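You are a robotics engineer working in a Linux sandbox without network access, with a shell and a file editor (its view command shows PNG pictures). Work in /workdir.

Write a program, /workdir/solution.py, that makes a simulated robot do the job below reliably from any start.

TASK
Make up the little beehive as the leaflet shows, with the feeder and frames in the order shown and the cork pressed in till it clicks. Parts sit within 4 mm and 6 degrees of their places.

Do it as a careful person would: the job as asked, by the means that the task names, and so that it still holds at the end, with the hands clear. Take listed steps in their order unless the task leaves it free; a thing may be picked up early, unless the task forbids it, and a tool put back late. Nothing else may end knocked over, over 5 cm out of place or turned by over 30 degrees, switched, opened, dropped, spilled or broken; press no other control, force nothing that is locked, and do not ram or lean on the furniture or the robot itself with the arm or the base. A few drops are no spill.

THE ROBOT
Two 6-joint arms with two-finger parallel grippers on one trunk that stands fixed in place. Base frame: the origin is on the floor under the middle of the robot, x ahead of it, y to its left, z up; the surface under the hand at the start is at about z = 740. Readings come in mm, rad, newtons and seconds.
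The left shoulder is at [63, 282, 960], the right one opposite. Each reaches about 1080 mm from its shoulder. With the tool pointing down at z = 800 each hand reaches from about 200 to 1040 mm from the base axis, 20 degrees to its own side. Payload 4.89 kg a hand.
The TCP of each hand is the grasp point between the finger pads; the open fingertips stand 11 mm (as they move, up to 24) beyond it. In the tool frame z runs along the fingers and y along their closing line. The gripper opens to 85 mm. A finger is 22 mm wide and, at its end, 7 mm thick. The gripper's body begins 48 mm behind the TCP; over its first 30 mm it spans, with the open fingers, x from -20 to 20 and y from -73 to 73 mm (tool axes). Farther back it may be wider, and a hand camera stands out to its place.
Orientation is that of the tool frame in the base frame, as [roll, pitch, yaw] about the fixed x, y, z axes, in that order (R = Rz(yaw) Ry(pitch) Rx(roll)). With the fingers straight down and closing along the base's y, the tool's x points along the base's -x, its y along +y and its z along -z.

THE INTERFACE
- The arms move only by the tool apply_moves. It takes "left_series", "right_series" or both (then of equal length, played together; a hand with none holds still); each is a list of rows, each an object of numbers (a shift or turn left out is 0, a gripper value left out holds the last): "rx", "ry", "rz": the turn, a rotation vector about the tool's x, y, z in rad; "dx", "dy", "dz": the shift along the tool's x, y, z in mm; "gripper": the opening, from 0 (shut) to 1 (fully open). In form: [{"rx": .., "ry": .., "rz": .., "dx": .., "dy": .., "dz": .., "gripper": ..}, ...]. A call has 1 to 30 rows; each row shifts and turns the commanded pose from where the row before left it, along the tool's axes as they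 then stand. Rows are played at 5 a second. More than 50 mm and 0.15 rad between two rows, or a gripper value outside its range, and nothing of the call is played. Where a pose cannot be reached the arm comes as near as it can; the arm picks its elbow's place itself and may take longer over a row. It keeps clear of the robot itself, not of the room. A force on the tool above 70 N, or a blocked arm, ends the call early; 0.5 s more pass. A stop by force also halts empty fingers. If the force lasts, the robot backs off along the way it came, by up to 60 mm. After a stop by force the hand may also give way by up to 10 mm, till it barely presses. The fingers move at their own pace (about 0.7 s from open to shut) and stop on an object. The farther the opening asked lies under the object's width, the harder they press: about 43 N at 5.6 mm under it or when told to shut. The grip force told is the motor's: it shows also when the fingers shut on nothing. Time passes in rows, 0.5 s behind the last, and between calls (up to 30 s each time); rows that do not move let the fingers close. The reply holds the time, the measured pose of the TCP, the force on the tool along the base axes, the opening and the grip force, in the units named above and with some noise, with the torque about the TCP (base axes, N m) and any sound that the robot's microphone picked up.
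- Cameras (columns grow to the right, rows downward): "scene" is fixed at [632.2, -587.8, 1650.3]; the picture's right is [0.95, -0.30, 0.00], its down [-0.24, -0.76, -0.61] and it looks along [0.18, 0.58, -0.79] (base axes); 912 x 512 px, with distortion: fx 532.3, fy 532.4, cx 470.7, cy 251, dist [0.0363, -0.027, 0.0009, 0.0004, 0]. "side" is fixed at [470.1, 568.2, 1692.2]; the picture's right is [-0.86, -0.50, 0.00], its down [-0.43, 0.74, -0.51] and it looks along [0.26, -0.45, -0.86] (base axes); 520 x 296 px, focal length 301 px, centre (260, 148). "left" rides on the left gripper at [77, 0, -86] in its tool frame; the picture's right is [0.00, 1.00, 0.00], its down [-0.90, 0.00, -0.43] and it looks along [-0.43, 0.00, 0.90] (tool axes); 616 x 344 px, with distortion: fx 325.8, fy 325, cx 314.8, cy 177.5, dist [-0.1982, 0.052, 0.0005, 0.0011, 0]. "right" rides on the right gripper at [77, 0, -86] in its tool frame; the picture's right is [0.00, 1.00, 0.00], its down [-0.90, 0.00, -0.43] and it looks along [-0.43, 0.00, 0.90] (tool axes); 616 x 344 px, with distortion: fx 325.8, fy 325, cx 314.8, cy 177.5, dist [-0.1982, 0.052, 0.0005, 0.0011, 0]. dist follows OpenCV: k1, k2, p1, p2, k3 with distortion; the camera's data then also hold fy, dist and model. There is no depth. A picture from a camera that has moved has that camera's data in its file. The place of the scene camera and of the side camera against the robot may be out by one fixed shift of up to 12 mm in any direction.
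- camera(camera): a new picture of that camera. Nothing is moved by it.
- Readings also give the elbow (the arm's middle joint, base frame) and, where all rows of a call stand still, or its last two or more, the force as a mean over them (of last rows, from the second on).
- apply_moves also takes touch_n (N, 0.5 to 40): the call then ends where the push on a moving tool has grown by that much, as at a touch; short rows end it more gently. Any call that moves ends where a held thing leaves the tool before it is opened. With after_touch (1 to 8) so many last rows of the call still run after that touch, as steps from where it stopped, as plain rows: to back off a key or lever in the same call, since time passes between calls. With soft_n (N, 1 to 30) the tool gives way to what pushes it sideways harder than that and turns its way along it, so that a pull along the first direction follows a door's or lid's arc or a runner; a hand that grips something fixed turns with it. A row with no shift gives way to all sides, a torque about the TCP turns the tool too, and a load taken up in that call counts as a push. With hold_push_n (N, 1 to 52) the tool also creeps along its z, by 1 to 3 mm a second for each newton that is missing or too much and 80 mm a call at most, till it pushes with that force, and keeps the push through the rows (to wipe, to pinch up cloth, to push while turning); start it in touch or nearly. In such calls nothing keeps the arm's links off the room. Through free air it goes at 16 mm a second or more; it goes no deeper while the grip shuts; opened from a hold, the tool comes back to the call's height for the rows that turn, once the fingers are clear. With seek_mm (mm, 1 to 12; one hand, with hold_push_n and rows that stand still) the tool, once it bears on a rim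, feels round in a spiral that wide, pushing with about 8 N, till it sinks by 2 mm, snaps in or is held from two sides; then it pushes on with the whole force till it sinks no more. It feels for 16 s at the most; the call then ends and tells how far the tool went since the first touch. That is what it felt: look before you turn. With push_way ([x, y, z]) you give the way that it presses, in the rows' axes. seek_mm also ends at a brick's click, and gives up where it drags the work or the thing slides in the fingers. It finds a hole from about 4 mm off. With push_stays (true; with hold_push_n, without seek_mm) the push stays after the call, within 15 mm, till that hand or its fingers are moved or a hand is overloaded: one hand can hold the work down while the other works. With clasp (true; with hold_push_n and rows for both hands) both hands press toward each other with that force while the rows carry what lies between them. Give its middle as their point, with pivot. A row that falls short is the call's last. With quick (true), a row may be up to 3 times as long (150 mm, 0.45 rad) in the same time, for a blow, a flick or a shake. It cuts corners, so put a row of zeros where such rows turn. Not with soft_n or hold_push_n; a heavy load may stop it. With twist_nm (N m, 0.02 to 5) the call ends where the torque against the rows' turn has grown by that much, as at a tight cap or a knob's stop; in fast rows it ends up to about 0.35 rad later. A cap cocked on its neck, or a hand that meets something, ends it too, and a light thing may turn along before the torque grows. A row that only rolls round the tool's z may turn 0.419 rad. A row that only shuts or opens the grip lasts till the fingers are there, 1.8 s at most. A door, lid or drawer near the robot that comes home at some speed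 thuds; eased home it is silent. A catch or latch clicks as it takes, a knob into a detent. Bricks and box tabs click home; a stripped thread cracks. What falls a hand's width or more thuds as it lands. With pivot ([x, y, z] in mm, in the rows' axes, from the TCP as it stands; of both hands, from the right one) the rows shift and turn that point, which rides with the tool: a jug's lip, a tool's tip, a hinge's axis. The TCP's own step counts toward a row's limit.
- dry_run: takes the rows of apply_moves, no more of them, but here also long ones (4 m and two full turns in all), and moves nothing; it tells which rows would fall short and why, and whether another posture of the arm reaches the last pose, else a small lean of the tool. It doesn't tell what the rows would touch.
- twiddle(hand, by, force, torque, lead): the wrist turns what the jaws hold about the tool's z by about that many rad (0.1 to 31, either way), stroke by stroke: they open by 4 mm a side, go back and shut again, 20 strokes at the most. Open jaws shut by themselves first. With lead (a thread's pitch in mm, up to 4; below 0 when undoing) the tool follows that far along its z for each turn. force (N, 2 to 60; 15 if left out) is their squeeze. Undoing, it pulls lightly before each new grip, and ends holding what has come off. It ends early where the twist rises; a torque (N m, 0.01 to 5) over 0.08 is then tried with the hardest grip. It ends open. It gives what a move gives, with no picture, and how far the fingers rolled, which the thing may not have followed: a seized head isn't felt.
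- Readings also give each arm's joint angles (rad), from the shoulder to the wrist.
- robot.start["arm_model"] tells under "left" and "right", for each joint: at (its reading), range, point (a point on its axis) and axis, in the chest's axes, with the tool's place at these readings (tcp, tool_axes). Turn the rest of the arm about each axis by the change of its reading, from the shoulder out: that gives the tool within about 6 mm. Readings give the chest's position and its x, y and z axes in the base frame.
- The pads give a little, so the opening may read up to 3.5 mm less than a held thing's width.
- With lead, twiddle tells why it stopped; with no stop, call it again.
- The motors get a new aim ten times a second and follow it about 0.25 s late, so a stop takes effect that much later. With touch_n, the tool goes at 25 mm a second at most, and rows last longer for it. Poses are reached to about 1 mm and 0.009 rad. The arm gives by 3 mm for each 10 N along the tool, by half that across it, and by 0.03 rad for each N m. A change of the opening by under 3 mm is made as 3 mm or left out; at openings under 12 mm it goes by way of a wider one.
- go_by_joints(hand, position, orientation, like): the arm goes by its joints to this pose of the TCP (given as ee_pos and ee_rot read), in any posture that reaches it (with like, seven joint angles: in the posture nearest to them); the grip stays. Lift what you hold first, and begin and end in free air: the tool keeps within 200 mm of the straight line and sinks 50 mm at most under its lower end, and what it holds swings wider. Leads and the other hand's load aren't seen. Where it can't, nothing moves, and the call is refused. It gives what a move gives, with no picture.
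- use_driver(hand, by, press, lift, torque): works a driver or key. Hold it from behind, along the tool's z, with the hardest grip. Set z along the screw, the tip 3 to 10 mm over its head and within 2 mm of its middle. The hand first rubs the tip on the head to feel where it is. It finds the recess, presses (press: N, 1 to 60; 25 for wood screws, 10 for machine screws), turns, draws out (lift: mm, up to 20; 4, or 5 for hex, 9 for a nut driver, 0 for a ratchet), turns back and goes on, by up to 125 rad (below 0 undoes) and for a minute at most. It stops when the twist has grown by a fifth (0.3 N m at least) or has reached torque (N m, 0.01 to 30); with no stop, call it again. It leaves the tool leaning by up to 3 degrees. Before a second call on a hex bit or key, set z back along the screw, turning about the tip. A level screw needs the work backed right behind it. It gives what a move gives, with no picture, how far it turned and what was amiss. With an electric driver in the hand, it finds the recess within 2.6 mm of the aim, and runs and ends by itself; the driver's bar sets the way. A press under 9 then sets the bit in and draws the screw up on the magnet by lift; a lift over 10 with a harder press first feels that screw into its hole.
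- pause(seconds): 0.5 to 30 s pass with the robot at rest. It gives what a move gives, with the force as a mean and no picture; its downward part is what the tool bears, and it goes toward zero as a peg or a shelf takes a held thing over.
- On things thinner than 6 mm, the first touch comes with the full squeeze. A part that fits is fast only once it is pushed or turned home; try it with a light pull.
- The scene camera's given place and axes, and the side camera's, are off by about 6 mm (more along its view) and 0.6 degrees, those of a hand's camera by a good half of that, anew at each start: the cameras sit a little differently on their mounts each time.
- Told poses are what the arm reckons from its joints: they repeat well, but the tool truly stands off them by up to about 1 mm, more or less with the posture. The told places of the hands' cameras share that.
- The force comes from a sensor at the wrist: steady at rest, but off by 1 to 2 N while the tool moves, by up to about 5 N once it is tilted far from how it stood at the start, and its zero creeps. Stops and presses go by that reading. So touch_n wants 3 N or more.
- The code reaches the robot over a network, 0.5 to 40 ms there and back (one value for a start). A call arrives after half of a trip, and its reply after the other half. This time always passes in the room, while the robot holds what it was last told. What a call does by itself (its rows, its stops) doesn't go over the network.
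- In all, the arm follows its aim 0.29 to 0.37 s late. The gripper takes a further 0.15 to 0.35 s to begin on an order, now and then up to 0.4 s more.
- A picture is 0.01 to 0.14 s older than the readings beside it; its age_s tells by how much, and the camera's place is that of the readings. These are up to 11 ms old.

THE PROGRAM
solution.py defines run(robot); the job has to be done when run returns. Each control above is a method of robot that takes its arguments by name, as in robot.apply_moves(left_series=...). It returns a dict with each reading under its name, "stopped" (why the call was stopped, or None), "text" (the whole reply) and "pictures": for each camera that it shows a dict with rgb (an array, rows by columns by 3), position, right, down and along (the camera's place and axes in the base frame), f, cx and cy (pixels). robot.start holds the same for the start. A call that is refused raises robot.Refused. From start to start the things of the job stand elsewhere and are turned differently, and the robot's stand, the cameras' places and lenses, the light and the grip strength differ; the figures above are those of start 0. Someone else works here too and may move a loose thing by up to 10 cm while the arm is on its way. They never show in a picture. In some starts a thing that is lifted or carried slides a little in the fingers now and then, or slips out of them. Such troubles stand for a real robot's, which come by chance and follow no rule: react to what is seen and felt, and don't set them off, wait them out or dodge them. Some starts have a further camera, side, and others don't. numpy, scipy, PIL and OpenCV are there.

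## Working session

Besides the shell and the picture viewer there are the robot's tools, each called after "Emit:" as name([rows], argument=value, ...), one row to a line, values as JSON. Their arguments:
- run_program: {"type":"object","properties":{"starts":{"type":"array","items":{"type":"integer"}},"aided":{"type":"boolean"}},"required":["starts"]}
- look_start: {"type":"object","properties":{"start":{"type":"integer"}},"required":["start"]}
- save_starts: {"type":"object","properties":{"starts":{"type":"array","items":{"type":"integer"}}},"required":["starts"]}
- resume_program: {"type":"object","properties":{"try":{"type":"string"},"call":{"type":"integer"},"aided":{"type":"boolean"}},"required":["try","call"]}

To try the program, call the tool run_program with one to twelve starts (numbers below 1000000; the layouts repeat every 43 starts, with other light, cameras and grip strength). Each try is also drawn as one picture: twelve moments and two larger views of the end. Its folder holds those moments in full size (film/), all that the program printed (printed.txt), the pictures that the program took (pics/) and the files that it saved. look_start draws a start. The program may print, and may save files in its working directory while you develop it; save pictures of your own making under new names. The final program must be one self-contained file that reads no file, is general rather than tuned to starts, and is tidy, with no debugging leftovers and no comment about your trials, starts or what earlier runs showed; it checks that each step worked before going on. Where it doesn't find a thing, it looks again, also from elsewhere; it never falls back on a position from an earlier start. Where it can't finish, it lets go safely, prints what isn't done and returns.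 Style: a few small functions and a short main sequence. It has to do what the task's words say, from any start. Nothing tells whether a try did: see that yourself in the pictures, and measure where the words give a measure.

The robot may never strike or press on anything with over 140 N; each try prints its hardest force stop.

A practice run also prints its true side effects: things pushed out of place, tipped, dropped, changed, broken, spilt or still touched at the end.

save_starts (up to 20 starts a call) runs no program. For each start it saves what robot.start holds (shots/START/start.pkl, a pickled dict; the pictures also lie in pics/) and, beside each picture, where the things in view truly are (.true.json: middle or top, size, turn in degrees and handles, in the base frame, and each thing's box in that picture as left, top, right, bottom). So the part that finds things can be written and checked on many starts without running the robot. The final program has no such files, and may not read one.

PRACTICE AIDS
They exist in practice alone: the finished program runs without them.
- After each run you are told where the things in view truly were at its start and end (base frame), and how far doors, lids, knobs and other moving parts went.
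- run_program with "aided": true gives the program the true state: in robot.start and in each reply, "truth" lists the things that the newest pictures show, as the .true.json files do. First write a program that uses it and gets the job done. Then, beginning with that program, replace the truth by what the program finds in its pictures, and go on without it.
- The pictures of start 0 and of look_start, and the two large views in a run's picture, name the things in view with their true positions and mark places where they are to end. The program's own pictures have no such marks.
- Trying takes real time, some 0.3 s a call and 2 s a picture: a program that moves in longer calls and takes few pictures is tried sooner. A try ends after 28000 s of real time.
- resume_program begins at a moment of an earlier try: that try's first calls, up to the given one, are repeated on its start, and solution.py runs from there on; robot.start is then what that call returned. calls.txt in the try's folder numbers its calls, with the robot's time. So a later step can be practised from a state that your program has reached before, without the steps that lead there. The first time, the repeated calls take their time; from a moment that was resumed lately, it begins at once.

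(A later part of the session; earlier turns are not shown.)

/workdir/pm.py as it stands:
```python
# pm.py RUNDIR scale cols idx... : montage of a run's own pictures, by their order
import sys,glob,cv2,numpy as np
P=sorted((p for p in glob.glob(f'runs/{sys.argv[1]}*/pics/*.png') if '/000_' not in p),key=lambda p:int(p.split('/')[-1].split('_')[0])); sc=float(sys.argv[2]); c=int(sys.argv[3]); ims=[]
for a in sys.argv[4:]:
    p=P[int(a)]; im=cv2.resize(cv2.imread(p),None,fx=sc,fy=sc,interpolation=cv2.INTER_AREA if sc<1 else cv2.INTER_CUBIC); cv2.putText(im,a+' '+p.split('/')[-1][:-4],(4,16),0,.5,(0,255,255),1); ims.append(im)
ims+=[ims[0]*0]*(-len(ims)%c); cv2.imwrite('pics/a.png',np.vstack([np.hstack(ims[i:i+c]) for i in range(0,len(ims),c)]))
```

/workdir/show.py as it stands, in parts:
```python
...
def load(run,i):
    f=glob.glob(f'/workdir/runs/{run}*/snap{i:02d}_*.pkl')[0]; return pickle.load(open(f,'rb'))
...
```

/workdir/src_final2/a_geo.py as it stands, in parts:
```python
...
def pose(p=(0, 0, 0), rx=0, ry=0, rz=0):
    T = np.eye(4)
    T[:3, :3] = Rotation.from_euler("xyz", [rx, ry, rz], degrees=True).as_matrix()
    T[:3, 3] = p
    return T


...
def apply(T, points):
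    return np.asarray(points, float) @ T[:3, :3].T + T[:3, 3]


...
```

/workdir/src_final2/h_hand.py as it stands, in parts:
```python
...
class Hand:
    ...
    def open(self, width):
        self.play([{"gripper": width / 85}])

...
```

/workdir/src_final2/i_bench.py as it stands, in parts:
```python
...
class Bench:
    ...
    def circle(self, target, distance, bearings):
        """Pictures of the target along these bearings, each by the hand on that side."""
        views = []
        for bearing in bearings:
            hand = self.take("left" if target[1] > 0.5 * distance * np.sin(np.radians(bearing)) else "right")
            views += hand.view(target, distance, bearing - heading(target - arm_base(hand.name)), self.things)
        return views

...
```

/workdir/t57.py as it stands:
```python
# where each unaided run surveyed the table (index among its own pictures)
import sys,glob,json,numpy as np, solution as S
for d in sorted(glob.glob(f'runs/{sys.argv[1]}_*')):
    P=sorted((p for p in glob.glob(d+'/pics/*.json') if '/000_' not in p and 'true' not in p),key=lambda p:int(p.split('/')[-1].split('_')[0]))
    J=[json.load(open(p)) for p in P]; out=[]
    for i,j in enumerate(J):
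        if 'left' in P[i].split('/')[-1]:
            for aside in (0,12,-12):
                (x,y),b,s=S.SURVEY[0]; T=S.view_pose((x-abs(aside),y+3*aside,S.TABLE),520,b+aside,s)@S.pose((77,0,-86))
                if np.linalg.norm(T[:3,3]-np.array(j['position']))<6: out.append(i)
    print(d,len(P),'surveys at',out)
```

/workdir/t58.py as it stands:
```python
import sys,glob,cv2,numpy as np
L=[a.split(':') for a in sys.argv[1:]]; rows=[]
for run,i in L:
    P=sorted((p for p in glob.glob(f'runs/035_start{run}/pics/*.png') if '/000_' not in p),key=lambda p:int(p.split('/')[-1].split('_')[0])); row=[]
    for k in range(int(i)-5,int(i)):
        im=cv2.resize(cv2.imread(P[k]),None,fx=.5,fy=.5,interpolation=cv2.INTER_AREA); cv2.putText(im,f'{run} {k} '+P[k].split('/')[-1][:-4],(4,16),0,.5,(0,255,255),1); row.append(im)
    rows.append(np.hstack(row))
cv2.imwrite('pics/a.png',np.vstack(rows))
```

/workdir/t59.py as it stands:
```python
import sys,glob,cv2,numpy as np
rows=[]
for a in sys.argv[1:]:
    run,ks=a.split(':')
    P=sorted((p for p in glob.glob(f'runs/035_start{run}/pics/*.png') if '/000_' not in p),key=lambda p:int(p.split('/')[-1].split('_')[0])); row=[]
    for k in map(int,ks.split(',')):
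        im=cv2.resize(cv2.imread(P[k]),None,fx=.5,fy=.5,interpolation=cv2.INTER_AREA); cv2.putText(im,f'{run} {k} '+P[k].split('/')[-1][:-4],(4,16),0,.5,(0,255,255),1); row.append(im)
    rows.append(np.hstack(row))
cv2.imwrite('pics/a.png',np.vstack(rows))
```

Emit:
run_program(starts=[7009,7012,7015,7017,7020,7024,7027,7031,7034,7038,7042,7046], aided=false)

```text
start 7009: the program ran to its end; ended at 1172 s after 636 calls; force stops 0; side effects: none; picture: runs/039_start7009/film.png
truly, at the start (base frame, mm): hive floor middle [837.0, 53.0, 766.0], turned -103.0 degrees; entrance bar middle [1053.0, 175.0, 748.0], turned -93.0 degrees; hive body middle [722.0, 379.0, 797.0], turned -84.0 degrees; frame feeder middle [925.0, 311.0, 801.0], turned -90.0 degrees; honey frame middle [925.0, 399.0, 800.0], turned -90.0 degrees; brood frame middle [925.0, 443.0, 800.0], turned -90.0 degrees; brood frame middle [925.0, 267.0, 800.0], turned -90.0 degrees; honey frame middle [925.0, 355.0, 800.0], turned -90.0 degrees; crown board middle [725.0, -249.0, 751.0], turned -83.0 degrees; hive roof middle [952.0, -259.0, 782.0], turned -96.0 degrees; cork stopper middle [1034.0, -70.0, 753.0], turned -113.0 degrees; frame holder middle [925.0, 355.0, 793.0], turned -90.0 degrees
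truly, at the end (base frame, mm): hive floor middle [837.0, 53.0, 766.0], turned -103.0 degrees; entrance bar middle [779.0, 67.0, 772.0], turned -103.0 degrees; hive body middle [853.0, 50.0, 837.0], turned -103.0 degrees; frame feeder middle [869.0, 124.0, 844.0], turned -102.0 degrees; honey frame middle [861.0, 87.0, 843.0], turned -102.0 degrees; brood frame middle [844.0, 13.0, 843.0], turned -103.0 degrees; brood frame middle [853.0, 49.0, 843.0], turned -103.0 degrees; honey frame middle [836.0, -25.0, 843.0], turned -103.0 degrees; crown board middle [854.0, 50.0, 906.0], turned -102.0 degrees; hive roof middle [854.0, 50.0, 929.0], turned -103.0 degrees; cork stopper middle [854.0, 50.0, 919.0], turned -111.0 degrees

start 7012: the program ran to its end; ended at 906 s after 485 calls; force stops 0; side effects: none; picture: runs/039_start7012/film.png
truly, at the start (base frame, mm): hive floor middle [599.0, -156.0, 766.0], turned 96.0 degrees; entrance bar middle [755.0, -105.0, 748.0], turned -90.0 degrees; hive body middle [547.0, 120.0, 797.0], turned -90.0 degrees; frame feeder middle [851.0, -206.0, 787.0], turned -2.0 degrees; honey frame middle [740.0, 199.0, 800.0], turned -83.0 degrees; brood frame middle [735.0, 243.0, 800.0], turned -83.0 degrees; brood frame middle [757.0, 69.0, 800.0], turned -83.0 degrees; honey frame middle [746.0, 156.0, 800.0], turned -83.0 degrees; crown board middle [521.0, -448.0, 751.0], turned 75.0 degrees; hive roof middle [761.0, -455.0, 782.0], turned -86.0 degrees; cork stopper middle [801.0, -208.0, 753.0], turned 129.0 degrees; frame holder middle [746.0, 156.0, 793.0], turned -83.0 degrees; hive leaflet middle [994.0, -139.0, 873.0], turned -88.0 degrees
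truly, at the end (base frame, mm): hive floor middle [599.0, -156.0, 766.0], turned 96.0 degrees; entrance bar middle [658.0, -150.0, 772.0], turned -84.0 degrees; hive body middle [582.0, -157.0, 837.0], turned -84.0 degrees; frame feeder middle [590.0, -232.0, 844.0], turned -84.0 degrees; honey frame middle [585.0, -195.0, 843.0], turned 96.0 degrees; brood frame middle [579.0, -120.0, 843.0], turned -84.0 degrees; brood frame middle [582.0, -158.0, 843.0], turned -84.0 degrees; honey frame middle [574.0, -82.0, 843.0], turned -84.0 degrees; crown board middle [583.0, -158.0, 906.0], turned 96.0 degrees; hive roof middle [583.0, -158.0, 929.0], turned 96.0 degrees; cork stopper middle [583.0, -158.0, 919.0], turned -136.0 degrees

start 7015: the program ran to its end; ended at 821 s after 440 calls; force stops 0; side effects: none; picture: runs/039_start7015/film.png
truly, at the start (base frame, mm): hive floor middle [662.0, 11.0, 766.0], turned 178.0 degrees; entrance bar middle [889.0, 25.0, 748.0], turned -55.0 degrees; hive body middle [604.0, 341.0, 797.0], turned -90.0 degrees; frame feeder middle [877.0, 237.0, 801.0], turned -80.0 degrees; honey frame middle [862.0, 324.0, 800.0], turned -80.0 degrees; brood frame middle [854.0, 367.0, 800.0], turned -80.0 degrees; brood frame middle [884.0, 194.0, 800.0], turned -80.0 degrees; honey frame middle [869.0, 280.0, 800.0], turned -80.0 degrees; crown board middle [621.0, -282.0, 751.0], turned -89.0 degrees; hive roof middle [847.0, -356.0, 782.0], turned -98.0 degrees; cork stopper middle [806.0, -169.0, 753.0], turned 160.0 degrees; frame holder middle [869.0, 280.0, 793.0], turned -80.0 degrees
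truly, at the end (base frame, mm): hive floor middle [662.0, 11.0, 766.0], turned 178.0 degrees; entrance bar middle [665.0, 70.0, 772.0], turned -3.0 degrees; hive body middle [662.0, -6.0, 837.0], turned 177.0 degrees; frame feeder middle [737.0, -10.0, 844.0], turned 177.0 degrees; honey frame middle [699.0, -8.0, 843.0], turned -2.0 degrees; brood frame middle [662.0, -5.0, 843.0], turned 177.0 degrees; brood frame middle [623.0, -4.0, 843.0], turned 177.0 degrees; honey frame middle [585.0, -2.0, 843.0], turned -2.0 degrees; crown board middle [663.0, -6.0, 906.0], turned 178.0 degrees; hive roof middle [663.0, -6.0, 929.0], turned 177.0 degrees; cork stopper middle [663.0, -6.0, 919.0], turned -28.0 degrees

start 7017: the program ran to its end; ended at 1062 s after 581 calls; force stops 0; side effects: none; picture: runs/039_start7017/film.png
truly, at the start (base frame, mm): hive floor middle [620.0, -50.0, 766.0], turned 16.0 degrees; entrance bar middle [796.0, -48.0, 748.0], turned -94.0 degrees; hive body middle [590.0, 330.0, 797.0], turned 70.0 degrees; frame feeder middle [830.0, 215.0, 801.0], turned -84.0 degrees; honey frame middle [820.0, 302.0, 800.0], turned -84.0 degrees; brood frame middle [816.0, 346.0, 800.0], turned -84.0 degrees; brood frame middle [834.0, 171.0, 800.0], turned -84.0 degrees; honey frame middle [825.0, 259.0, 800.0], turned -84.0 degrees; crown board middle [561.0, -355.0, 751.0], turned -96.0 degrees; hive roof middle [815.0, -382.0, 782.0], turned -87.0 degrees; cork stopper middle [876.0, -177.0, 753.0], turned -111.0 degrees; frame holder middle [825.0, 259.0, 793.0], turned -84.0 degrees
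truly, at the end (base frame, mm): hive floor middle [640.0, 40.0, 766.0], turned 15.0 degrees; entrance bar middle [655.0, -18.0, 772.0], turned -166.0 degrees; hive body middle [635.0, 56.0, 837.0], turned 15.0 degrees; frame feeder middle [561.0, 36.0, 844.0], turned 15.0 degrees; honey frame middle [599.0, 46.0, 843.0], turned -165.0 degrees; brood frame middle [671.0, 66.0, 843.0], turned 15.0 degrees; brood frame middle [634.0, 56.0, 843.0], turned -165.0 degrees; honey frame middle [708.0, 75.0, 843.0], turned -165.0 degrees; crown board middle [637.0, 56.0, 906.0], turned -165.0 degrees; hive roof middle [636.0, 55.0, 929.0], turned -165.0 degrees; cork stopper middle [637.0, 56.0, 919.0], turned -67.0 degrees

start 7020: the program ran to its end; ended at 1025 s after 540 calls; force stops 0; side effects: none; picture: runs/039_start7020/film.png
truly, at the start (base frame, mm): hive floor middle [665.0, -93.0, 766.0], turned -71.0 degrees; entrance bar middle [884.0, -183.0, 748.0], turned -96.0 degrees; hive body middle [646.0, 253.0, 797.0], turned 99.0 degrees; frame feeder middle [884.0, 179.0, 801.0], turned -91.0 degrees; honey frame middle [886.0, 267.0, 800.0], turned -91.0 degrees; brood frame middle [888.0, 311.0, 800.0], turned -91.0 degrees; brood frame middle [883.0, 135.0, 800.0], turned -91.0 degrees; honey frame middle [885.0, 223.0, 800.0], turned -91.0 degrees; crown board middle [619.0, -393.0, 751.0], turned -92.0 degrees; hive roof middle [854.0, -463.0, 782.0], turned 88.0 degrees; cork stopper middle [949.0, 15.0, 753.0], turned 144.0 degrees
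truly, at the end (base frame, mm): hive floor middle [665.0, -93.0, 766.0], turned -71.0 degrees; entrance bar middle [610.0, -114.0, 772.0], turned -71.0 degrees; hive body middle [680.0, -87.0, 837.0], turned -71.0 degrees; frame feeder middle [656.0, -15.0, 844.0], turned 109.0 degrees; honey frame middle [667.0, -51.0, 843.0], turned 109.0 degrees; brood frame middle [680.0, -87.0, 843.0], turned -71.0 degrees; brood frame middle [692.0, -123.0, 843.0], turned -71.0 degrees; honey frame middle [704.0, -159.0, 843.0], turned -71.0 degrees; crown board middle [681.0, -88.0, 906.0], turned -71.0 degrees; hive roof middle [680.0, -87.0, 929.0], turned 110.0 degrees; cork stopper middle [681.0, -88.0, 919.0], turned 132.0 degrees

start 7024: the program ran to its end; ended at 843 s after 443 calls; force stops 0; side effects: none; picture: runs/039_start7024/film.png
truly, at the start (base frame, mm): hive floor middle [635.0, 53.0, 766.0], turned -100.0 degrees; entrance bar middle [802.0, 93.0, 748.0], turned -86.0 degrees; hive body middle [558.0, 361.0, 797.0], turned -94.0 degrees; frame feeder middle [776.0, 326.0, 801.0], turned -99.0 degrees; honey frame middle [791.0, 413.0, 800.0], turned -99.0 degrees; brood frame middle [798.0, 456.0, 800.0], turned -99.0 degrees; brood frame middle [769.0, 283.0, 800.0], turned -99.0 degrees; honey frame middle [784.0, 369.0, 800.0], turned -99.0 degrees; crown board middle [566.0, -257.0, 751.0], turned 108.0 degrees; hive roof middle [795.0, -240.0, 782.0], turned -90.0 degrees; cork stopper middle [874.0, 132.0, 753.0], turned 173.0 degrees; frame holder middle [784.0, 369.0, 793.0], turned -99.0 degrees
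truly, at the end (base frame, mm): hive floor middle [635.0, 53.0, 766.0], turned -100.0 degrees; entrance bar middle [577.0, 64.0, 772.0], turned 79.0 degrees; hive body middle [652.0, 49.0, 837.0], turned -100.0 degrees; frame feeder middle [666.0, 124.0, 844.0], turned -101.0 degrees; honey frame middle [638.0, -26.0, 843.0], turned -100.0 degrees; brood frame middle [645.0, 12.0, 843.0], turned -100.0 degrees; brood frame middle [652.0, 49.0, 843.0], turned -101.0 degrees; honey frame middle [659.0, 86.0, 843.0], turned -100.0 degrees; crown board middle [653.0, 48.0, 906.0], turned 80.0 degrees; hive roof middle [653.0, 49.0, 929.0], turned -101.0 degrees; cork stopper middle [653.0, 48.0, 919.0], turned 13.0 degrees

start 7027: the program ran to its end; ended at 940 s after 521 calls; force stops 0; side effects: none; picture: runs/039_start7027/film.png
truly, at the start (base frame, mm): hive floor middle [550.0, 2.0, 766.0], turned -85.0 degrees; entrance bar middle [844.0, 33.0, 748.0], turned 87.0 degrees; hive body middle [553.0, 347.0, 797.0], turned -91.0 degrees; frame feeder middle [754.0, 259.0, 801.0], turned -94.0 degrees; honey frame middle [760.0, 347.0, 800.0], turned -94.0 degrees; brood frame middle [764.0, 391.0, 800.0], turned -94.0 degrees; brood frame middle [751.0, 215.0, 800.0], turned -94.0 degrees; honey frame middle [757.0, 303.0, 800.0], turned -94.0 degrees; crown board middle [525.0, -309.0, 751.0], turned 77.0 degrees; hive roof middle [747.0, -308.0, 782.0], turned -90.0 degrees; cork stopper middle [781.0, -7.0, 753.0], turned -51.0 degrees; frame holder middle [757.0, 303.0, 793.0], turned -94.0 degrees
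truly, at the end (base frame, mm): hive floor middle [550.0, 4.0, 766.0], turned -86.0 degrees; entrance bar middle [490.0, 0.0, 772.0], turned 94.0 degrees; hive body middle [567.0, 6.0, 837.0], turned -86.0 degrees; frame feeder middle [562.0, 81.0, 844.0], turned -86.0 degrees; honey frame middle [565.0, 43.0, 843.0], turned -86.0 degrees; brood frame middle [570.0, -32.0, 843.0], turned -86.0 degrees; brood frame middle [568.0, 6.0, 843.0], turned -86.0 degrees; honey frame middle [573.0, -69.0, 843.0], turned 94.0 degrees; crown board middle [567.0, 6.0, 906.0], turned 94.0 degrees; hive roof middle [568.0, 7.0, 929.0], turned 94.0 degrees; cork stopper middle [567.0, 6.0, 919.0], turned 160.0 degrees

start 7031: the program ran to its end; ended at 1043 s after 562 calls; force stops 0; side effects: none; picture: runs/039_start7031/film.png
truly, at the start (base frame, mm): hive floor middle [711.0, -77.0, 766.0], turned 13.0 degrees; entrance bar middle [914.0, -84.0, 748.0], turned -90.0 degrees; hive body middle [681.0, 234.0, 797.0], turned -87.0 degrees; frame feeder middle [988.0, 197.0, 787.0], turned -178.0 degrees; honey frame middle [875.0, 249.0, 800.0], turned -90.0 degrees; brood frame middle [875.0, 293.0, 800.0], turned -90.0 degrees; brood frame middle [875.0, 117.0, 800.0], turned -90.0 degrees; honey frame middle [875.0, 205.0, 800.0], turned -90.0 degrees; crown board middle [654.0, -347.0, 751.0], turned -87.0 degrees; hive roof middle [895.0, -442.0, 782.0], turned -92.0 degrees; cork stopper middle [839.0, -252.0, 753.0], turned 126.0 degrees; frame holder middle [875.0, 205.0, 793.0], turned -90.0 degrees
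truly, at the end (base frame, mm): hive floor middle [711.0, -77.0, 766.0], turned 13.0 degrees; entrance bar middle [725.0, -134.0, 772.0], turned -167.0 degrees; hive body middle [708.0, -60.0, 837.0], turned -167.0 degrees; frame feeder middle [633.0, -77.0, 844.0], turned 13.0 degrees; honey frame middle [670.0, -69.0, 843.0], turned -167.0 degrees; brood frame middle [708.0, -60.0, 843.0], turned -167.0 degrees; brood frame middle [744.0, -51.0, 843.0], turned -167.0 degrees; honey frame middle [782.0, -43.0, 843.0], turned -167.0 degrees; crown board middle [709.0, -60.0, 906.0], turned -166.0 degrees; hive roof middle [707.0, -59.0, 929.0], turned -167.0 degrees; cork stopper middle [709.0, -60.0, 919.0], turned 138.0 degrees

start 7034: the program ran to its end; ended at 887 s after 479 calls; force stops 0; side effects: none; picture: runs/039_start7034/film.png
truly, at the start (base frame, mm): hive floor middle [680.0, -1.0, 766.0], turned 176.0 degrees; entrance bar middle [858.0, -1.0, 748.0], turned 101.0 degrees; hive body middle [609.0, 274.0, 797.0], turned -89.0 degrees; frame feeder middle [823.0, 219.0, 801.0], turned -89.0 degrees; honey frame middle [821.0, 306.0, 800.0], turned -89.0 degrees; brood frame middle [820.0, 350.0, 800.0], turned -89.0 degrees; brood frame middle [824.0, 175.0, 800.0], turned -89.0 degrees; honey frame middle [822.0, 263.0, 800.0], turned -89.0 degrees; crown board middle [655.0, -257.0, 751.0], turned -88.0 degrees; hive roof middle [860.0, -290.0, 782.0], turned -91.0 degrees; cork stopper middle [921.0, -84.0, 753.0], turned -100.0 degrees; frame holder middle [822.0, 263.0, 793.0], turned -89.0 degrees
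truly, at the end (base frame, mm): hive floor middle [680.0, -1.0, 766.0], turned 176.0 degrees; entrance bar middle [684.0, 58.0, 772.0], turned -4.0 degrees; hive body middle [680.0, -19.0, 837.0], turned 176.0 degrees; frame feeder middle [755.0, -24.0, 844.0], turned -4.0 degrees; honey frame middle [717.0, -21.0, 843.0], turned 176.0 degrees; brood frame middle [642.0, -16.0, 843.0], turned -4.0 degrees; brood frame middle [679.0, -19.0, 843.0], turned 176.0 degrees; honey frame middle [604.0, -13.0, 843.0], turned 176.0 degrees; crown board middle [681.0, -19.0, 906.0], turned 176.0 degrees; hive roof middle [679.0, -19.0, 929.0], turned 176.0 degrees; cork stopper middle [681.0, -19.0, 919.0], turned -106.0 degrees

start 7038: the program ran to its end; ended at 921 s after 512 calls; force stops 0; side effects: none; picture: runs/039_start7038/film.png
truly, at the start (base frame, mm): hive floor middle [662.0, -123.0, 766.0], turned 5.0 degrees; entrance bar middle [848.0, -134.0, 748.0], turned -80.0 degrees; hive body middle [628.0, 205.0, 797.0], turned -87.0 degrees; frame feeder middle [947.0, 141.0, 787.0], turned -5.0 degrees; honey frame middle [819.0, 267.0, 800.0], turned -87.0 degrees; brood frame middle [817.0, 311.0, 800.0], turned -87.0 degrees; brood frame middle [826.0, 135.0, 800.0], turned -87.0 degrees; honey frame middle [821.0, 223.0, 800.0], turned -87.0 degrees; crown board middle [620.0, -393.0, 751.0], turned -91.0 degrees; hive roof middle [829.0, -430.0, 782.0], turned -90.0 degrees; cork stopper middle [935.0, -12.0, 753.0], turned 30.0 degrees; frame holder middle [821.0, 223.0, 793.0], turned -87.0 degrees
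truly, at the end (base frame, mm): hive floor middle [662.0, -123.0, 766.0], turned 5.0 degrees; entrance bar middle [667.0, -181.0, 772.0], turned -175.0 degrees; hive body middle [659.0, -106.0, 837.0], turned -175.0 degrees; frame feeder middle [584.0, -113.0, 844.0], turned 5.0 degrees; honey frame middle [621.0, -110.0, 843.0], turned 5.0 degrees; brood frame middle [697.0, -104.0, 843.0], turned 5.0 degrees; brood frame middle [659.0, -106.0, 843.0], turned -175.0 degrees; honey frame middle [734.0, -100.0, 843.0], turned -175.0 degrees; crown board middle [661.0, -107.0, 906.0], turned -175.0 degrees; hive roof middle [660.0, -106.0, 929.0], turned 5.0 degrees; cork stopper middle [661.0, -107.0, 919.0], turned 35.0 degrees

start 7042: the program ran to its end; ended at 1032 s after 575 calls; force stops 0; side effects: none; picture: runs/039_start7042/film.png
truly, at the start (base frame, mm): hive floor middle [558.0, 14.0, 766.0], turned -95.0 degrees; entrance bar middle [721.0, 1.0, 748.0], turned -78.0 degrees; hive body middle [524.0, 326.0, 797.0], turned -99.0 degrees; frame feeder middle [849.0, 231.0, 787.0], turned -179.0 degrees; honey frame middle [722.0, 336.0, 800.0], turned -90.0 degrees; brood frame middle [722.0, 380.0, 800.0], turned -90.0 degrees; brood frame middle [722.0, 204.0, 800.0], turned -90.0 degrees; honey frame middle [722.0, 292.0, 800.0], turned -90.0 degrees; crown board middle [523.0, -329.0, 751.0], turned -81.0 degrees; hive roof middle [755.0, -327.0, 782.0], turned -83.0 degrees; cork stopper middle [832.0, -65.0, 753.0], turned -111.0 degrees; frame holder middle [722.0, 292.0, 793.0], turned -90.0 degrees
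truly, at the end (base frame, mm): hive floor middle [558.0, 14.0, 766.0], turned -95.0 degrees; entrance bar middle [499.0, 20.0, 772.0], turned -95.0 degrees; hive body middle [575.0, 13.0, 837.0], turned -95.0 degrees; frame feeder middle [582.0, 89.0, 844.0], turned 85.0 degrees; honey frame middle [578.0, 51.0, 843.0], turned -95.0 degrees; brood frame middle [572.0, -25.0, 843.0], turned -95.0 degrees; brood frame middle [574.0, 13.0, 843.0], turned -95.0 degrees; honey frame middle [568.0, -63.0, 843.0], turned -95.0 degrees; crown board middle [576.0, 14.0, 906.0], turned -95.0 degrees; hive roof middle [576.0, 12.0, 929.0], turned 85.0 degrees

start 7046: the program ran to its end; ended at 1170 s after 663 calls; force stops 0; side effects: none; picture: runs/039_start7046/film.png
truly, at the start (base frame, mm): hive floor middle [711.0, -40.0, 766.0], turned -101.0 degrees; entrance bar middle [963.0, -78.0, 748.0], turned -91.0 degrees; hive body middle [668.0, 340.0, 797.0], turned 94.0 degrees; frame feeder middle [899.0, 244.0, 801.0], turned -85.0 degrees; honey frame middle [890.0, 331.0, 800.0], turned -85.0 degrees; brood frame middle [886.0, 375.0, 800.0], turned -85.0 degrees; brood frame middle [903.0, 200.0, 800.0], turned -85.0 degrees; honey frame middle [894.0, 288.0, 800.0], turned -85.0 degrees; crown board middle [663.0, -331.0, 751.0], turned -96.0 degrees; hive roof middle [912.0, -382.0, 782.0], turned -90.0 degrees; cork stopper middle [876.0, 25.0, 753.0], turned 144.0 degrees; frame holder middle [894.0, 288.0, 793.0], turned -85.0 degrees
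truly, at the end (base frame, mm): hive floor middle [711.0, -40.0, 766.0], turned -101.0 degrees; entrance bar middle [652.0, -29.0, 772.0], turned -101.0 degrees; hive body middle [727.0, -43.0, 837.0], turned -101.0 degrees; frame feeder middle [742.0, 32.0, 844.0], turned -101.0 degrees; honey frame middle [734.0, -5.0, 843.0], turned -101.0 degrees; brood frame middle [727.0, -43.0, 843.0], turned -101.0 degrees; brood frame middle [720.0, -79.0, 843.0], turned -101.0 degrees; honey frame middle [714.0, -117.0, 843.0], turned -101.0 degrees; crown board middle [728.0, -43.0, 906.0], turned 79.0 degrees; hive roof middle [729.0, -43.0, 929.0], turned -101.0 degrees; cork stopper middle [728.0, -43.0, 919.0], turned 41.0 degrees
```

```bash
cd /workdir && cmp solution.py final_v2.py && cmp solution.py runs/039_start7009/solution.py && echo "solution.py = final_v2" && python judge.py <<'E'
7009;floor 837 53 766 -103;bar 779 67 772 -103;body 853 50 837 -103;feeder 869 124 844 -102;honey 861 87 843 -102;brood 844 13 843 -103;brood 853 49 843 -103;honey 836 -25 843 -103;crown 854 50 906 -102;roof 854 50 929 -103;cork 854 50 919 -111
7012;floor 599 -156 766 96;bar 658 -150 772 -84;body 582 -157 837 -84;feeder 590 -232 844 -84;honey 585 -195 843 96;brood 579 -120 843 -84;brood 582 -158 843 -84;honey 574 -82 843 -84;crown 583 -158 906 96;roof 583 -158 929 96;cork 583 -158 919 -136
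7015;floor 662 11 766 178;bar 665 70 772 -3;body 662 -6 837 177;feeder 737 -10 844 177;honey 699 -8 843 -2;brood 662 -5 843 177;brood 623 -4 843 177;honey 585 -2 843 -2;crown 663 -6 906 178;roof 663 -6 929 177;cork 663 -6 919 -28
7017;floor 640 40 766 15;bar 655 -18 772 -166;body 635 56 837 15;feeder 561 36 844 15;honey 599 46 843 -165;brood 671 66 843 15;brood 634 56 843 -165;honey 708 75 843 -165;crown 637 56 906 -165;roof 636 55 929 -165;cork 637 56 919 -67
7020;floor 665 -93 766 -71;bar 610 -114 772 -71;body 680 -87 837 -71;feeder 656 -15 844 109;honey 667 -51 843 109;brood 680 -87 843 -71;brood 692 -123 843 -71;honey 704 -159 843 -71;crown 681 -88 906 -71;roof 680 -87 929 110;cork 681 -88 919 132
7024;floor 635 53 766 -100;bar 577 64 772 79;body 652 49 837 -100;feeder 666 124 844 -101;honey 638 -26 843 -100;brood 645 12 843 -100;brood 652 49 843 -101;honey 659 86 843 -100;crown 653 48 906 80;roof 653 49 929 -101;cork 653 48 919 13
7027;floor 550 4 766 -86;bar 490 0 772 94;body 567 6 837 -86;feeder 562 81 844 -86;honey 565 43 843 -86;brood 570 -32 843 -86;brood 568 6 843 -86;honey 573 -69 843 94;crown 567 6 906 94;roof 568 7 929 94;cork 567 6 919 160
7031;floor 711 -77 766 13;bar 725 -134 772 -167;body 708 -60 837 -167;feeder 633 -77 844 13;honey 670 -69 843 -167;brood 708 -60 843 -167;brood 744 -51 843 -167;honey 782 -43 843 -167;crown 709 -60 906 -166;roof 707 -59 929 -167;cork 709 -60 919 138
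7034;floor 680 -1 766 176;bar 684 58 772 -4;body 680 -19 837 176;feeder 755 -24 844 -4;honey 717 -21 843 176;brood 642 -16 843 -4;brood 679 -19 843 176;honey 604 -13 843 176;crown 681 -19 906 176;roof 679 -19 929 176;cork 681 -19 919 -106
7038;floor 662 -123 766 5;bar 667 -181 772 -175;body 659 -106 837 -175;feeder 584 -113 844 5;honey 621 -110 843 5;brood 697 -104 843 5;brood 659 -106 843 -175;honey 734 -100 843 -175;crown 661 -107 906 -175;roof 660 -106 929 5;cork 661 -107 919 35
7042(cork_unlisted,placeholder);floor 558 14 766 -95;bar 499 20 772 -95;body 575 13 837 -95;feeder 582 89 844 85;honey 578 51 843 -95;brood 572 -25 843 -95;brood 574 13 843 -95;honey 568 -63 843 -95;crown 576 14 906 -95;roof 576 12 929 85;cork 576 14 919 0
7046;floor 711 -40 766 -101;bar 652 -29 772 -101;body 727 -43 837 -101;feeder 742 32 844 -101;honey 734 -5 843 -101;brood 727 -43 843 -101;brood 720 -79 843 -101;honey 714 -117 843 -101;crown 728 -43 906 79;roof 729 -43 929 -101;cork 728 -43 919 41
E
for d in runs/039_*; do echo "$d printed: $(cat $d/printed.txt | head -3)"; done; python t57.py 039
```

```text
solution.py = final_v2
7009 GOOD worst feeder 1.6 mm, turn 1
7012 GOOD worst honey 1.4 mm, turn 0
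7015 GOOD worst feeder 1.6 mm, turn 1
7017 GOOD worst brood 1.7 mm, turn 1
7020 GOOD worst bar 2.0 mm, turn 1
7024 GOOD worst crown 2.6 mm, turn 1
7027 GOOD worst roof 2.2 mm, turn 0
7031 GOOD worst crown 1.9 mm, turn 1
7034 GOOD worst crown 2.5 mm, turn 0
7038 GOOD worst honey 2.3 mm, turn 0
7042(cork_unlisted,placeholder) GOOD worst crown 2.0 mm, turn 0
7046 GOOD worst roof 1.6 mm, turn 0
runs/039_start7009 printed: 
runs/039_start7012 printed: 
runs/039_start7015 printed: 
runs/039_start7017 printed: 
runs/039_start7020 printed: 
runs/039_start7024 printed: 
runs/039_start7027 printed: 
runs/039_start7031 printed: 
runs/039_start7034 printed: 
runs/039_start7038 printed: 
runs/039_start7042 printed: 
runs/039_start7046 printed: 
runs/039_start7009 144 surveys at [0, 110]
runs/039_start7012 111 surveys at [0]
runs/039_start7015 102 surveys at [0]
runs/039_start7017 140 surveys at [0, 13, 96]
runs/039_start7020 117 surveys at [0]
runs/039_start7024 102 surveys at [0]
runs/039_start7027 133 surveys at [0]
runs/039_start7031 124 surveys at [0]
runs/039_start7034 115 surveys at [0]
runs/039_start7038 121 surveys at [0, 94]
runs/039_start7042 136 surveys at [0, 85]
runs/039_start7046 155 surveys at [0, 35, 111]
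```

```bash
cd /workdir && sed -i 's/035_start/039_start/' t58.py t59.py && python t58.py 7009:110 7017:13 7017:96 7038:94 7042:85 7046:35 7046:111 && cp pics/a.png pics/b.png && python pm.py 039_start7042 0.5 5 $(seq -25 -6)
```

```text
(no output)
```

View /workdir/pics/b.png

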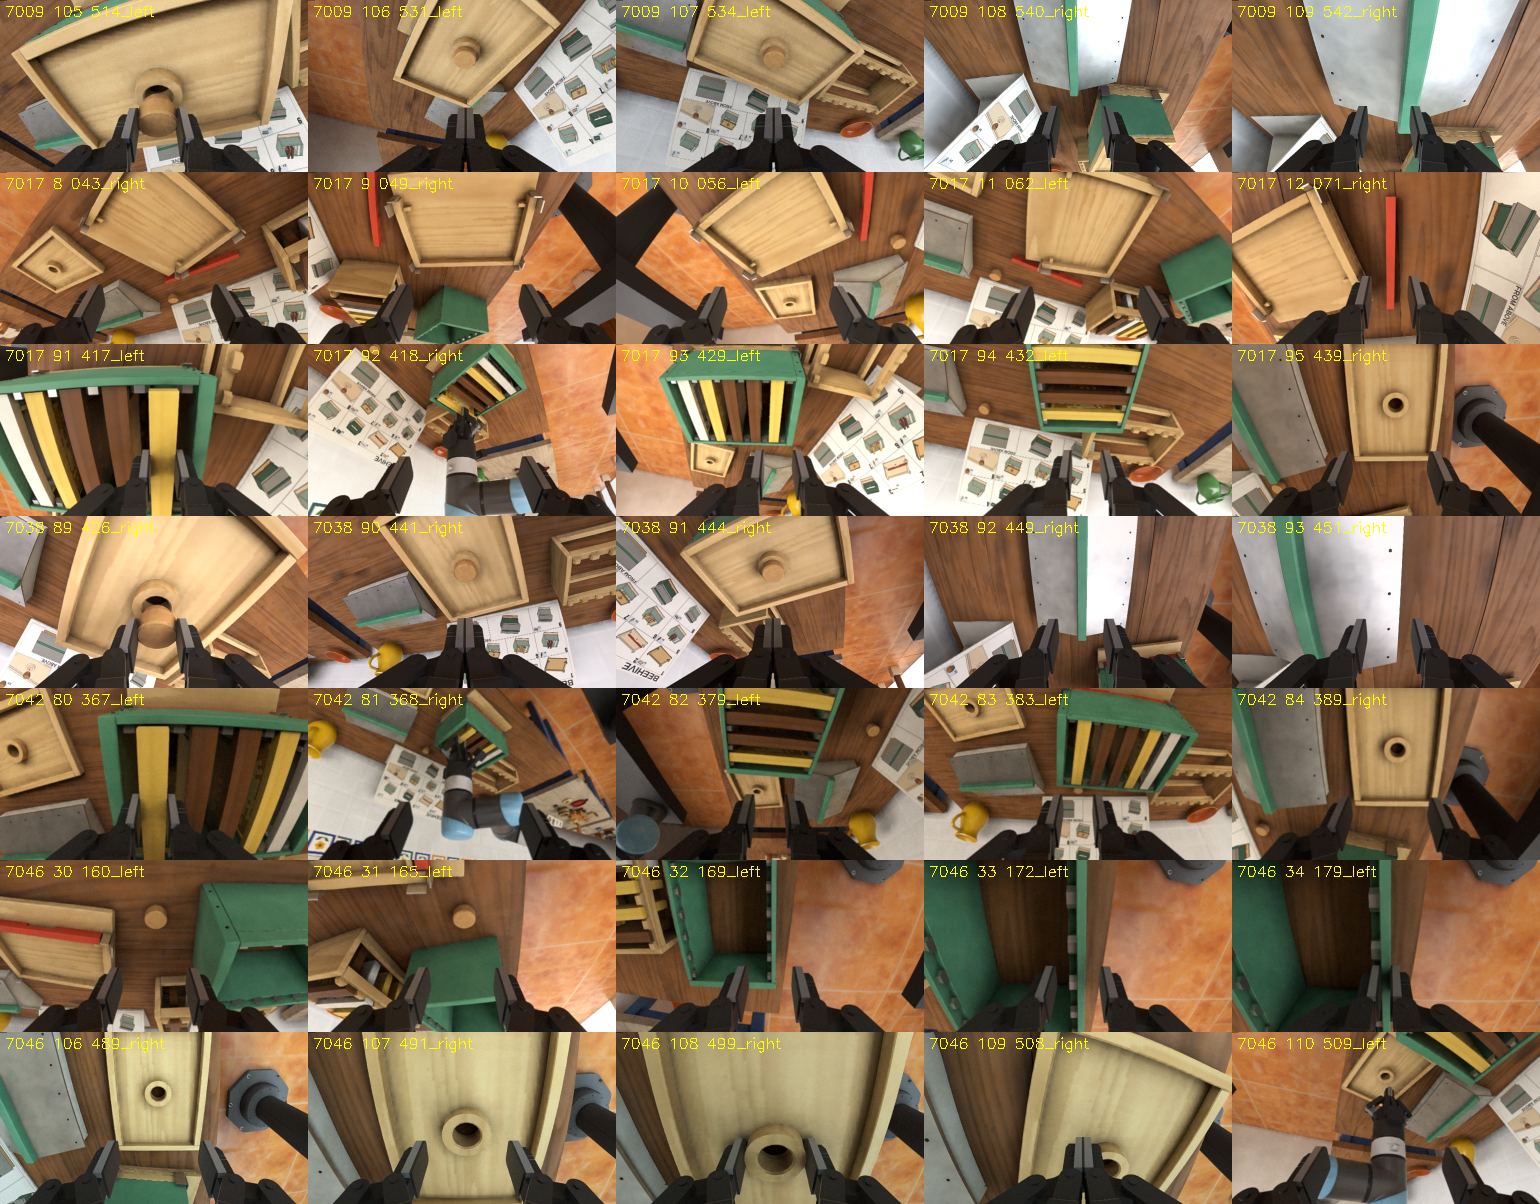

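View /workdir/pics/a.png

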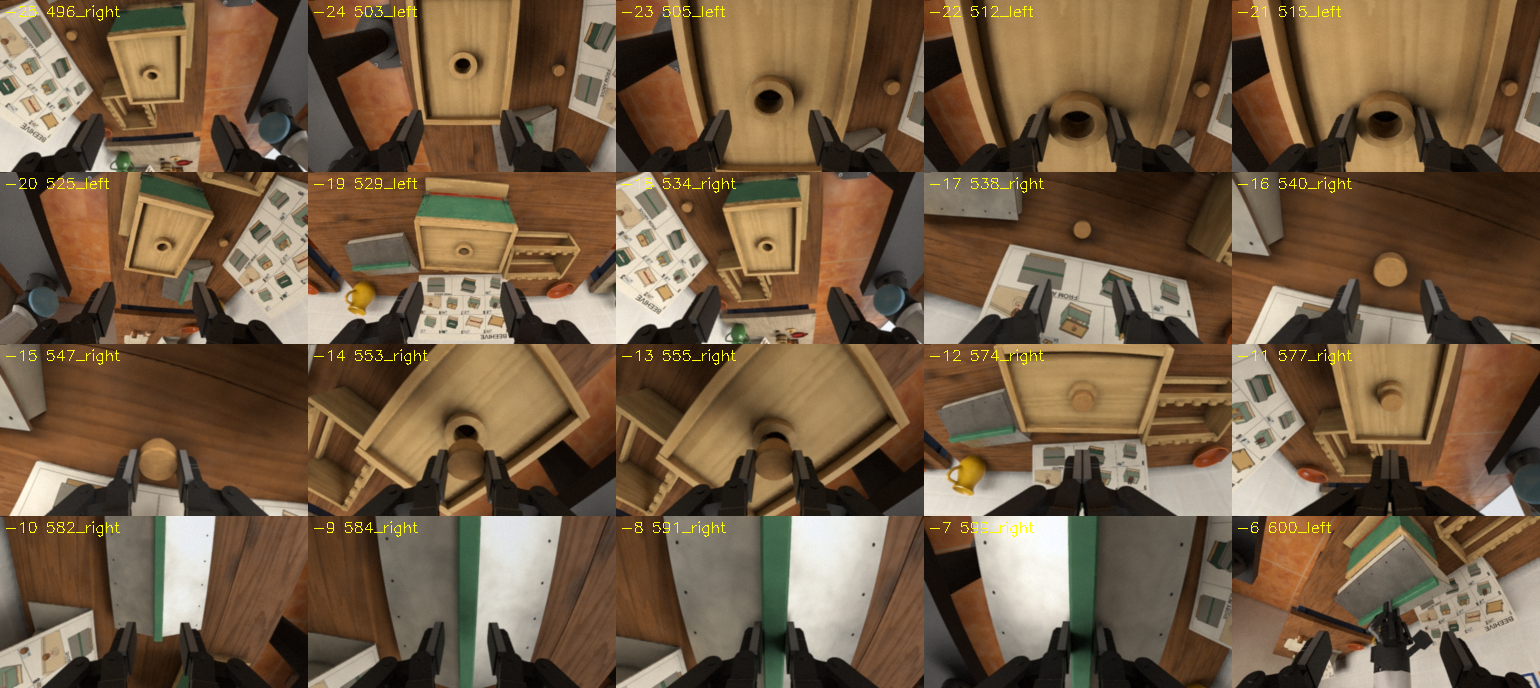

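View /workdir/runs/039_start7017/film.png

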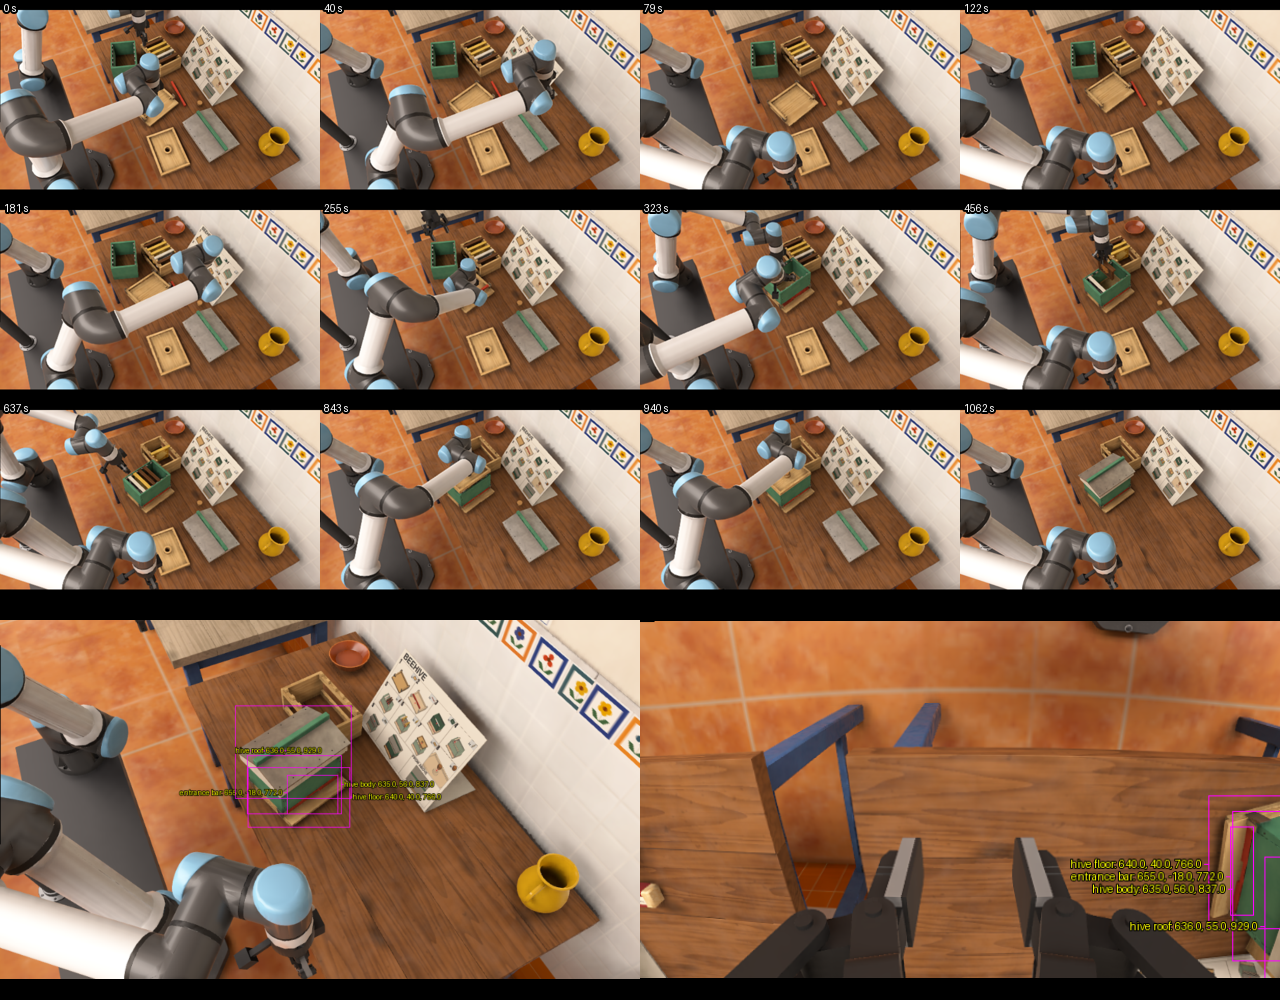

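```bash
cd /workdir && cat > t60.py <<'E'
# 7017: the floor's start outline (red) and end outline (green) drawn into the pictures round the shift
import glob,json,cv2,numpy as np, solution as S
P=sorted((p for p in glob.glob('runs/039_start7017/pics/*.png') if '/000_' not in p),key=lambda p:int(p.split('/')[-1].split('_')[0])); ims=[]
for k in (11,12,16):
    im=cv2.imread(P[k]); j=json.load(open(P[k][:-4]+'.json')); R=np.array([j['right'],j['down'],j['along']]); K=np.array([[j['f'],0,j['cx']],[0,j['fy'],j['cy']],[0,0,1.]])
    for (x,y,a),c in (((620,-50,16),(0,0,255)),((640,40,15),(0,255,0))):
        T=S.pose((x,y,740),rz=a)@S.pose((0,16.75,0)); C=np.array([[-117,-82,40],[117,-82,40],[117,82,40],[-117,82,40],[-117,-82,40.]])
        X=S.apply(T,np.vstack([np.linspace(A,B,40) for A,B in zip(C,C[1:])])); Xc=(X-j['position'])@R.T; Xc=Xc[(Xc[:,2]>20)&(np.hypot(Xc[:,0],Xc[:,1])<1.3*Xc[:,2])]
        if len(Xc):
            for u in cv2.projectPoints(Xc,np.zeros(3),np.zeros(3),K,np.array(j['dist'],float))[0][:,0]: cv2.circle(im,tuple(int(v) for v in u),2,c,-1)
    cv2.putText(im,P[k].split('/')[-1]+' cam z %.0f'%j['position'][2],(4,16),0,.5,(0,255,255),1); ims.append(cv2.resize(im,None,fx=.83,fy=.83,interpolation=cv2.INTER_AREA))
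cv2.imwrite('pics/b.png',np.hstack(ims))
E
python t60.py; grep -n camera runs/039_start7017/calls.txt | sed -n 12,14p; sed -n 50,76p runs/039_start7017/calls.txt | tr '\n' '|'; echo; echo; n=$(grep -n camera runs/039_start7046/calls.txt | sed -n 35p | cut -d: -f1); sed -n "$n,$((n+14))p" runs/039_start7046/calls.txt | tr '\n' '|'; python t59.py 7046:35,38,44,46,49
```

```text
50:50 93.9 s camera
56:56 110.6 s camera
62:62 124.7 s camera
50 93.9 s camera|51 97.8 s dry_run|52 103.1 s apply_moves|53 104.8 s apply_moves|54 104.9 s dry_run|55 110.6 s apply_moves|56 110.6 s camera|57 115.6 s apply_moves|58 115.7 s dry_run|59 122.2 s apply_moves|60 122.2 s dry_run|61 124.7 s apply_moves|62 124.7 s camera|63 124.8 s dry_run|64 127.7 s apply_moves|65 127.7 s camera|66 127.7 s dry_run|67 130.8 s apply_moves|68 130.8 s camera|69 130.8 s dry_run|70 132.9 s apply_moves|71 132.9 s camera|72 133.0 s dry_run|73 137.3 s apply_moves|74 137.3 s dry_run|75 139.8 s apply_moves|76 139.8 s camera|

151 261.5 s camera|152 261.7 s dry_run|153 263.6 s apply_moves|154 264.8 s apply_moves|155 267.2 s apply_moves|156 267.3 s dry_run|157 272.2 s apply_moves|158 272.2 s dry_run|159 274.7 s apply_moves|160 274.7 s camera|161 274.7 s dry_run|162 277.6 s apply_moves|163 277.6 s camera|164 277.6 s dry_run|165 280.6 s apply_moves|
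```

View /workdir/pics/b.png

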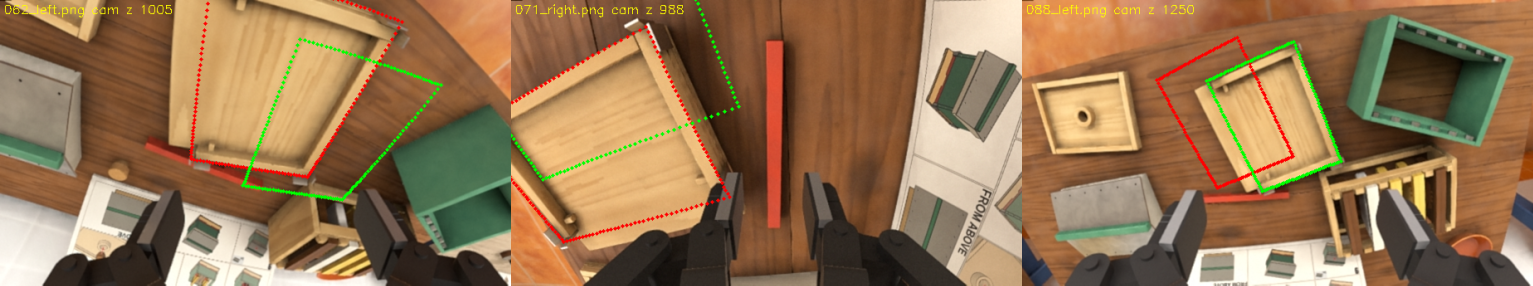

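View /workdir/pics/a.png

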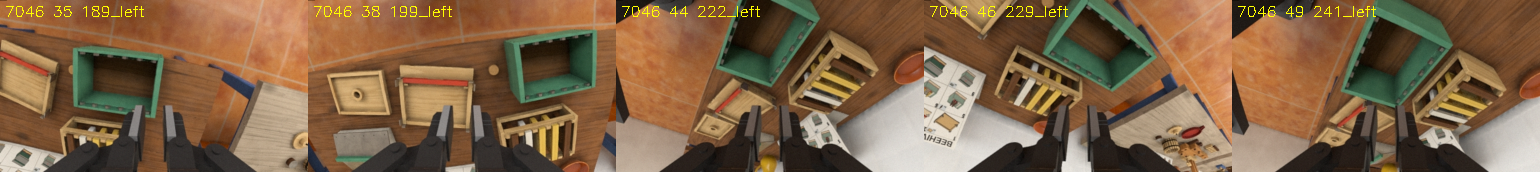

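```bash
cd /workdir && cat > solution.py <<'E'
def run(robot):
    s = robot.start
    print({k: s[k] for k in s if k in ("t", "stopped", "heard") or "ee_pos" in k or "opening" in k or "ft_force" in k})
    robot.camera(camera="scene")
E
```

```text
(no output)
```

Emit:
resume_program(try="039_start7017", call=57, aided=true)

```text
start 7017: the program ran to its end; ended at 116 s after 1 calls; force stops 0; side effects: none; picture: runs/040_start7017/film.png
truly, at the start (base frame, mm): hive floor middle [620.0, -50.0, 766.0], turned 16.0 degrees; entrance bar middle [796.0, -48.0, 748.0], turned -94.0 degrees; hive body middle [590.0, 330.0, 797.0], turned 70.0 degrees; frame feeder middle [830.0, 215.0, 801.0], turned -84.0 degrees; honey frame middle [820.0, 302.0, 800.0], turned -84.0 degrees; brood frame middle [816.0, 346.0, 800.0], turned -84.0 degrees; brood frame middle [834.0, 171.0, 800.0], turned -84.0 degrees; honey frame middle [825.0, 259.0, 800.0], turned -84.0 degrees; crown board middle [561.0, -355.0, 751.0], turned -96.0 degrees; hive roof middle [815.0, -382.0, 782.0], turned -87.0 degrees; cork stopper middle [876.0, -177.0, 753.0], turned -111.0 degrees; frame holder middle [825.0, 259.0, 793.0], turned -84.0 degrees
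truly, at the end (base frame, mm): hive floor middle [640.0, 40.0, 766.0], turned 15.0 degrees; entrance bar middle [796.0, -48.0, 748.0], turned -94.0 degrees; hive body middle [590.0, 330.0, 797.0], turned 70.0 degrees; frame feeder middle [830.0, 215.0, 801.0], turned -84.0 degrees; honey frame middle [820.0, 302.0, 800.0], turned -84.0 degrees; brood frame middle [816.0, 346.0, 800.0], turned -84.0 degrees; brood frame middle [834.0, 171.0, 800.0], turned -84.0 degrees; honey frame middle [825.0, 259.0, 800.0], turned -84.0 degrees; crown board middle [561.0, -355.0, 751.0], turned -96.0 degrees; hive roof middle [815.0, -382.0, 782.0], turned -87.0 degrees; cork stopper middle [876.0, -177.0, 753.0], turned -111.0 degrees; hive leaflet middle [1035.0, -14.0, 873.0], turned -90.0 degrees; frame holder middle [825.0, 259.0, 793.0], turned -84.0 degrees
{'stopped': "stopped in row 13 (right hand): the force on the tool changed by as much as was asked; the commanded pose now lies on the row's line, as far along as the tool got", 't': 115.6, 'left_ee_pos': [378.4, 539.7, 1118.9], 'left_ft_force': [0.5, -0.3, 0.0], 'left_opening': 85.2, 'right_ee_pos': [799.4, -7.9, 805.5], 'right_ft_force': [-0.6, 0.4, 0.8], 'right_opening': 30.3}
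```

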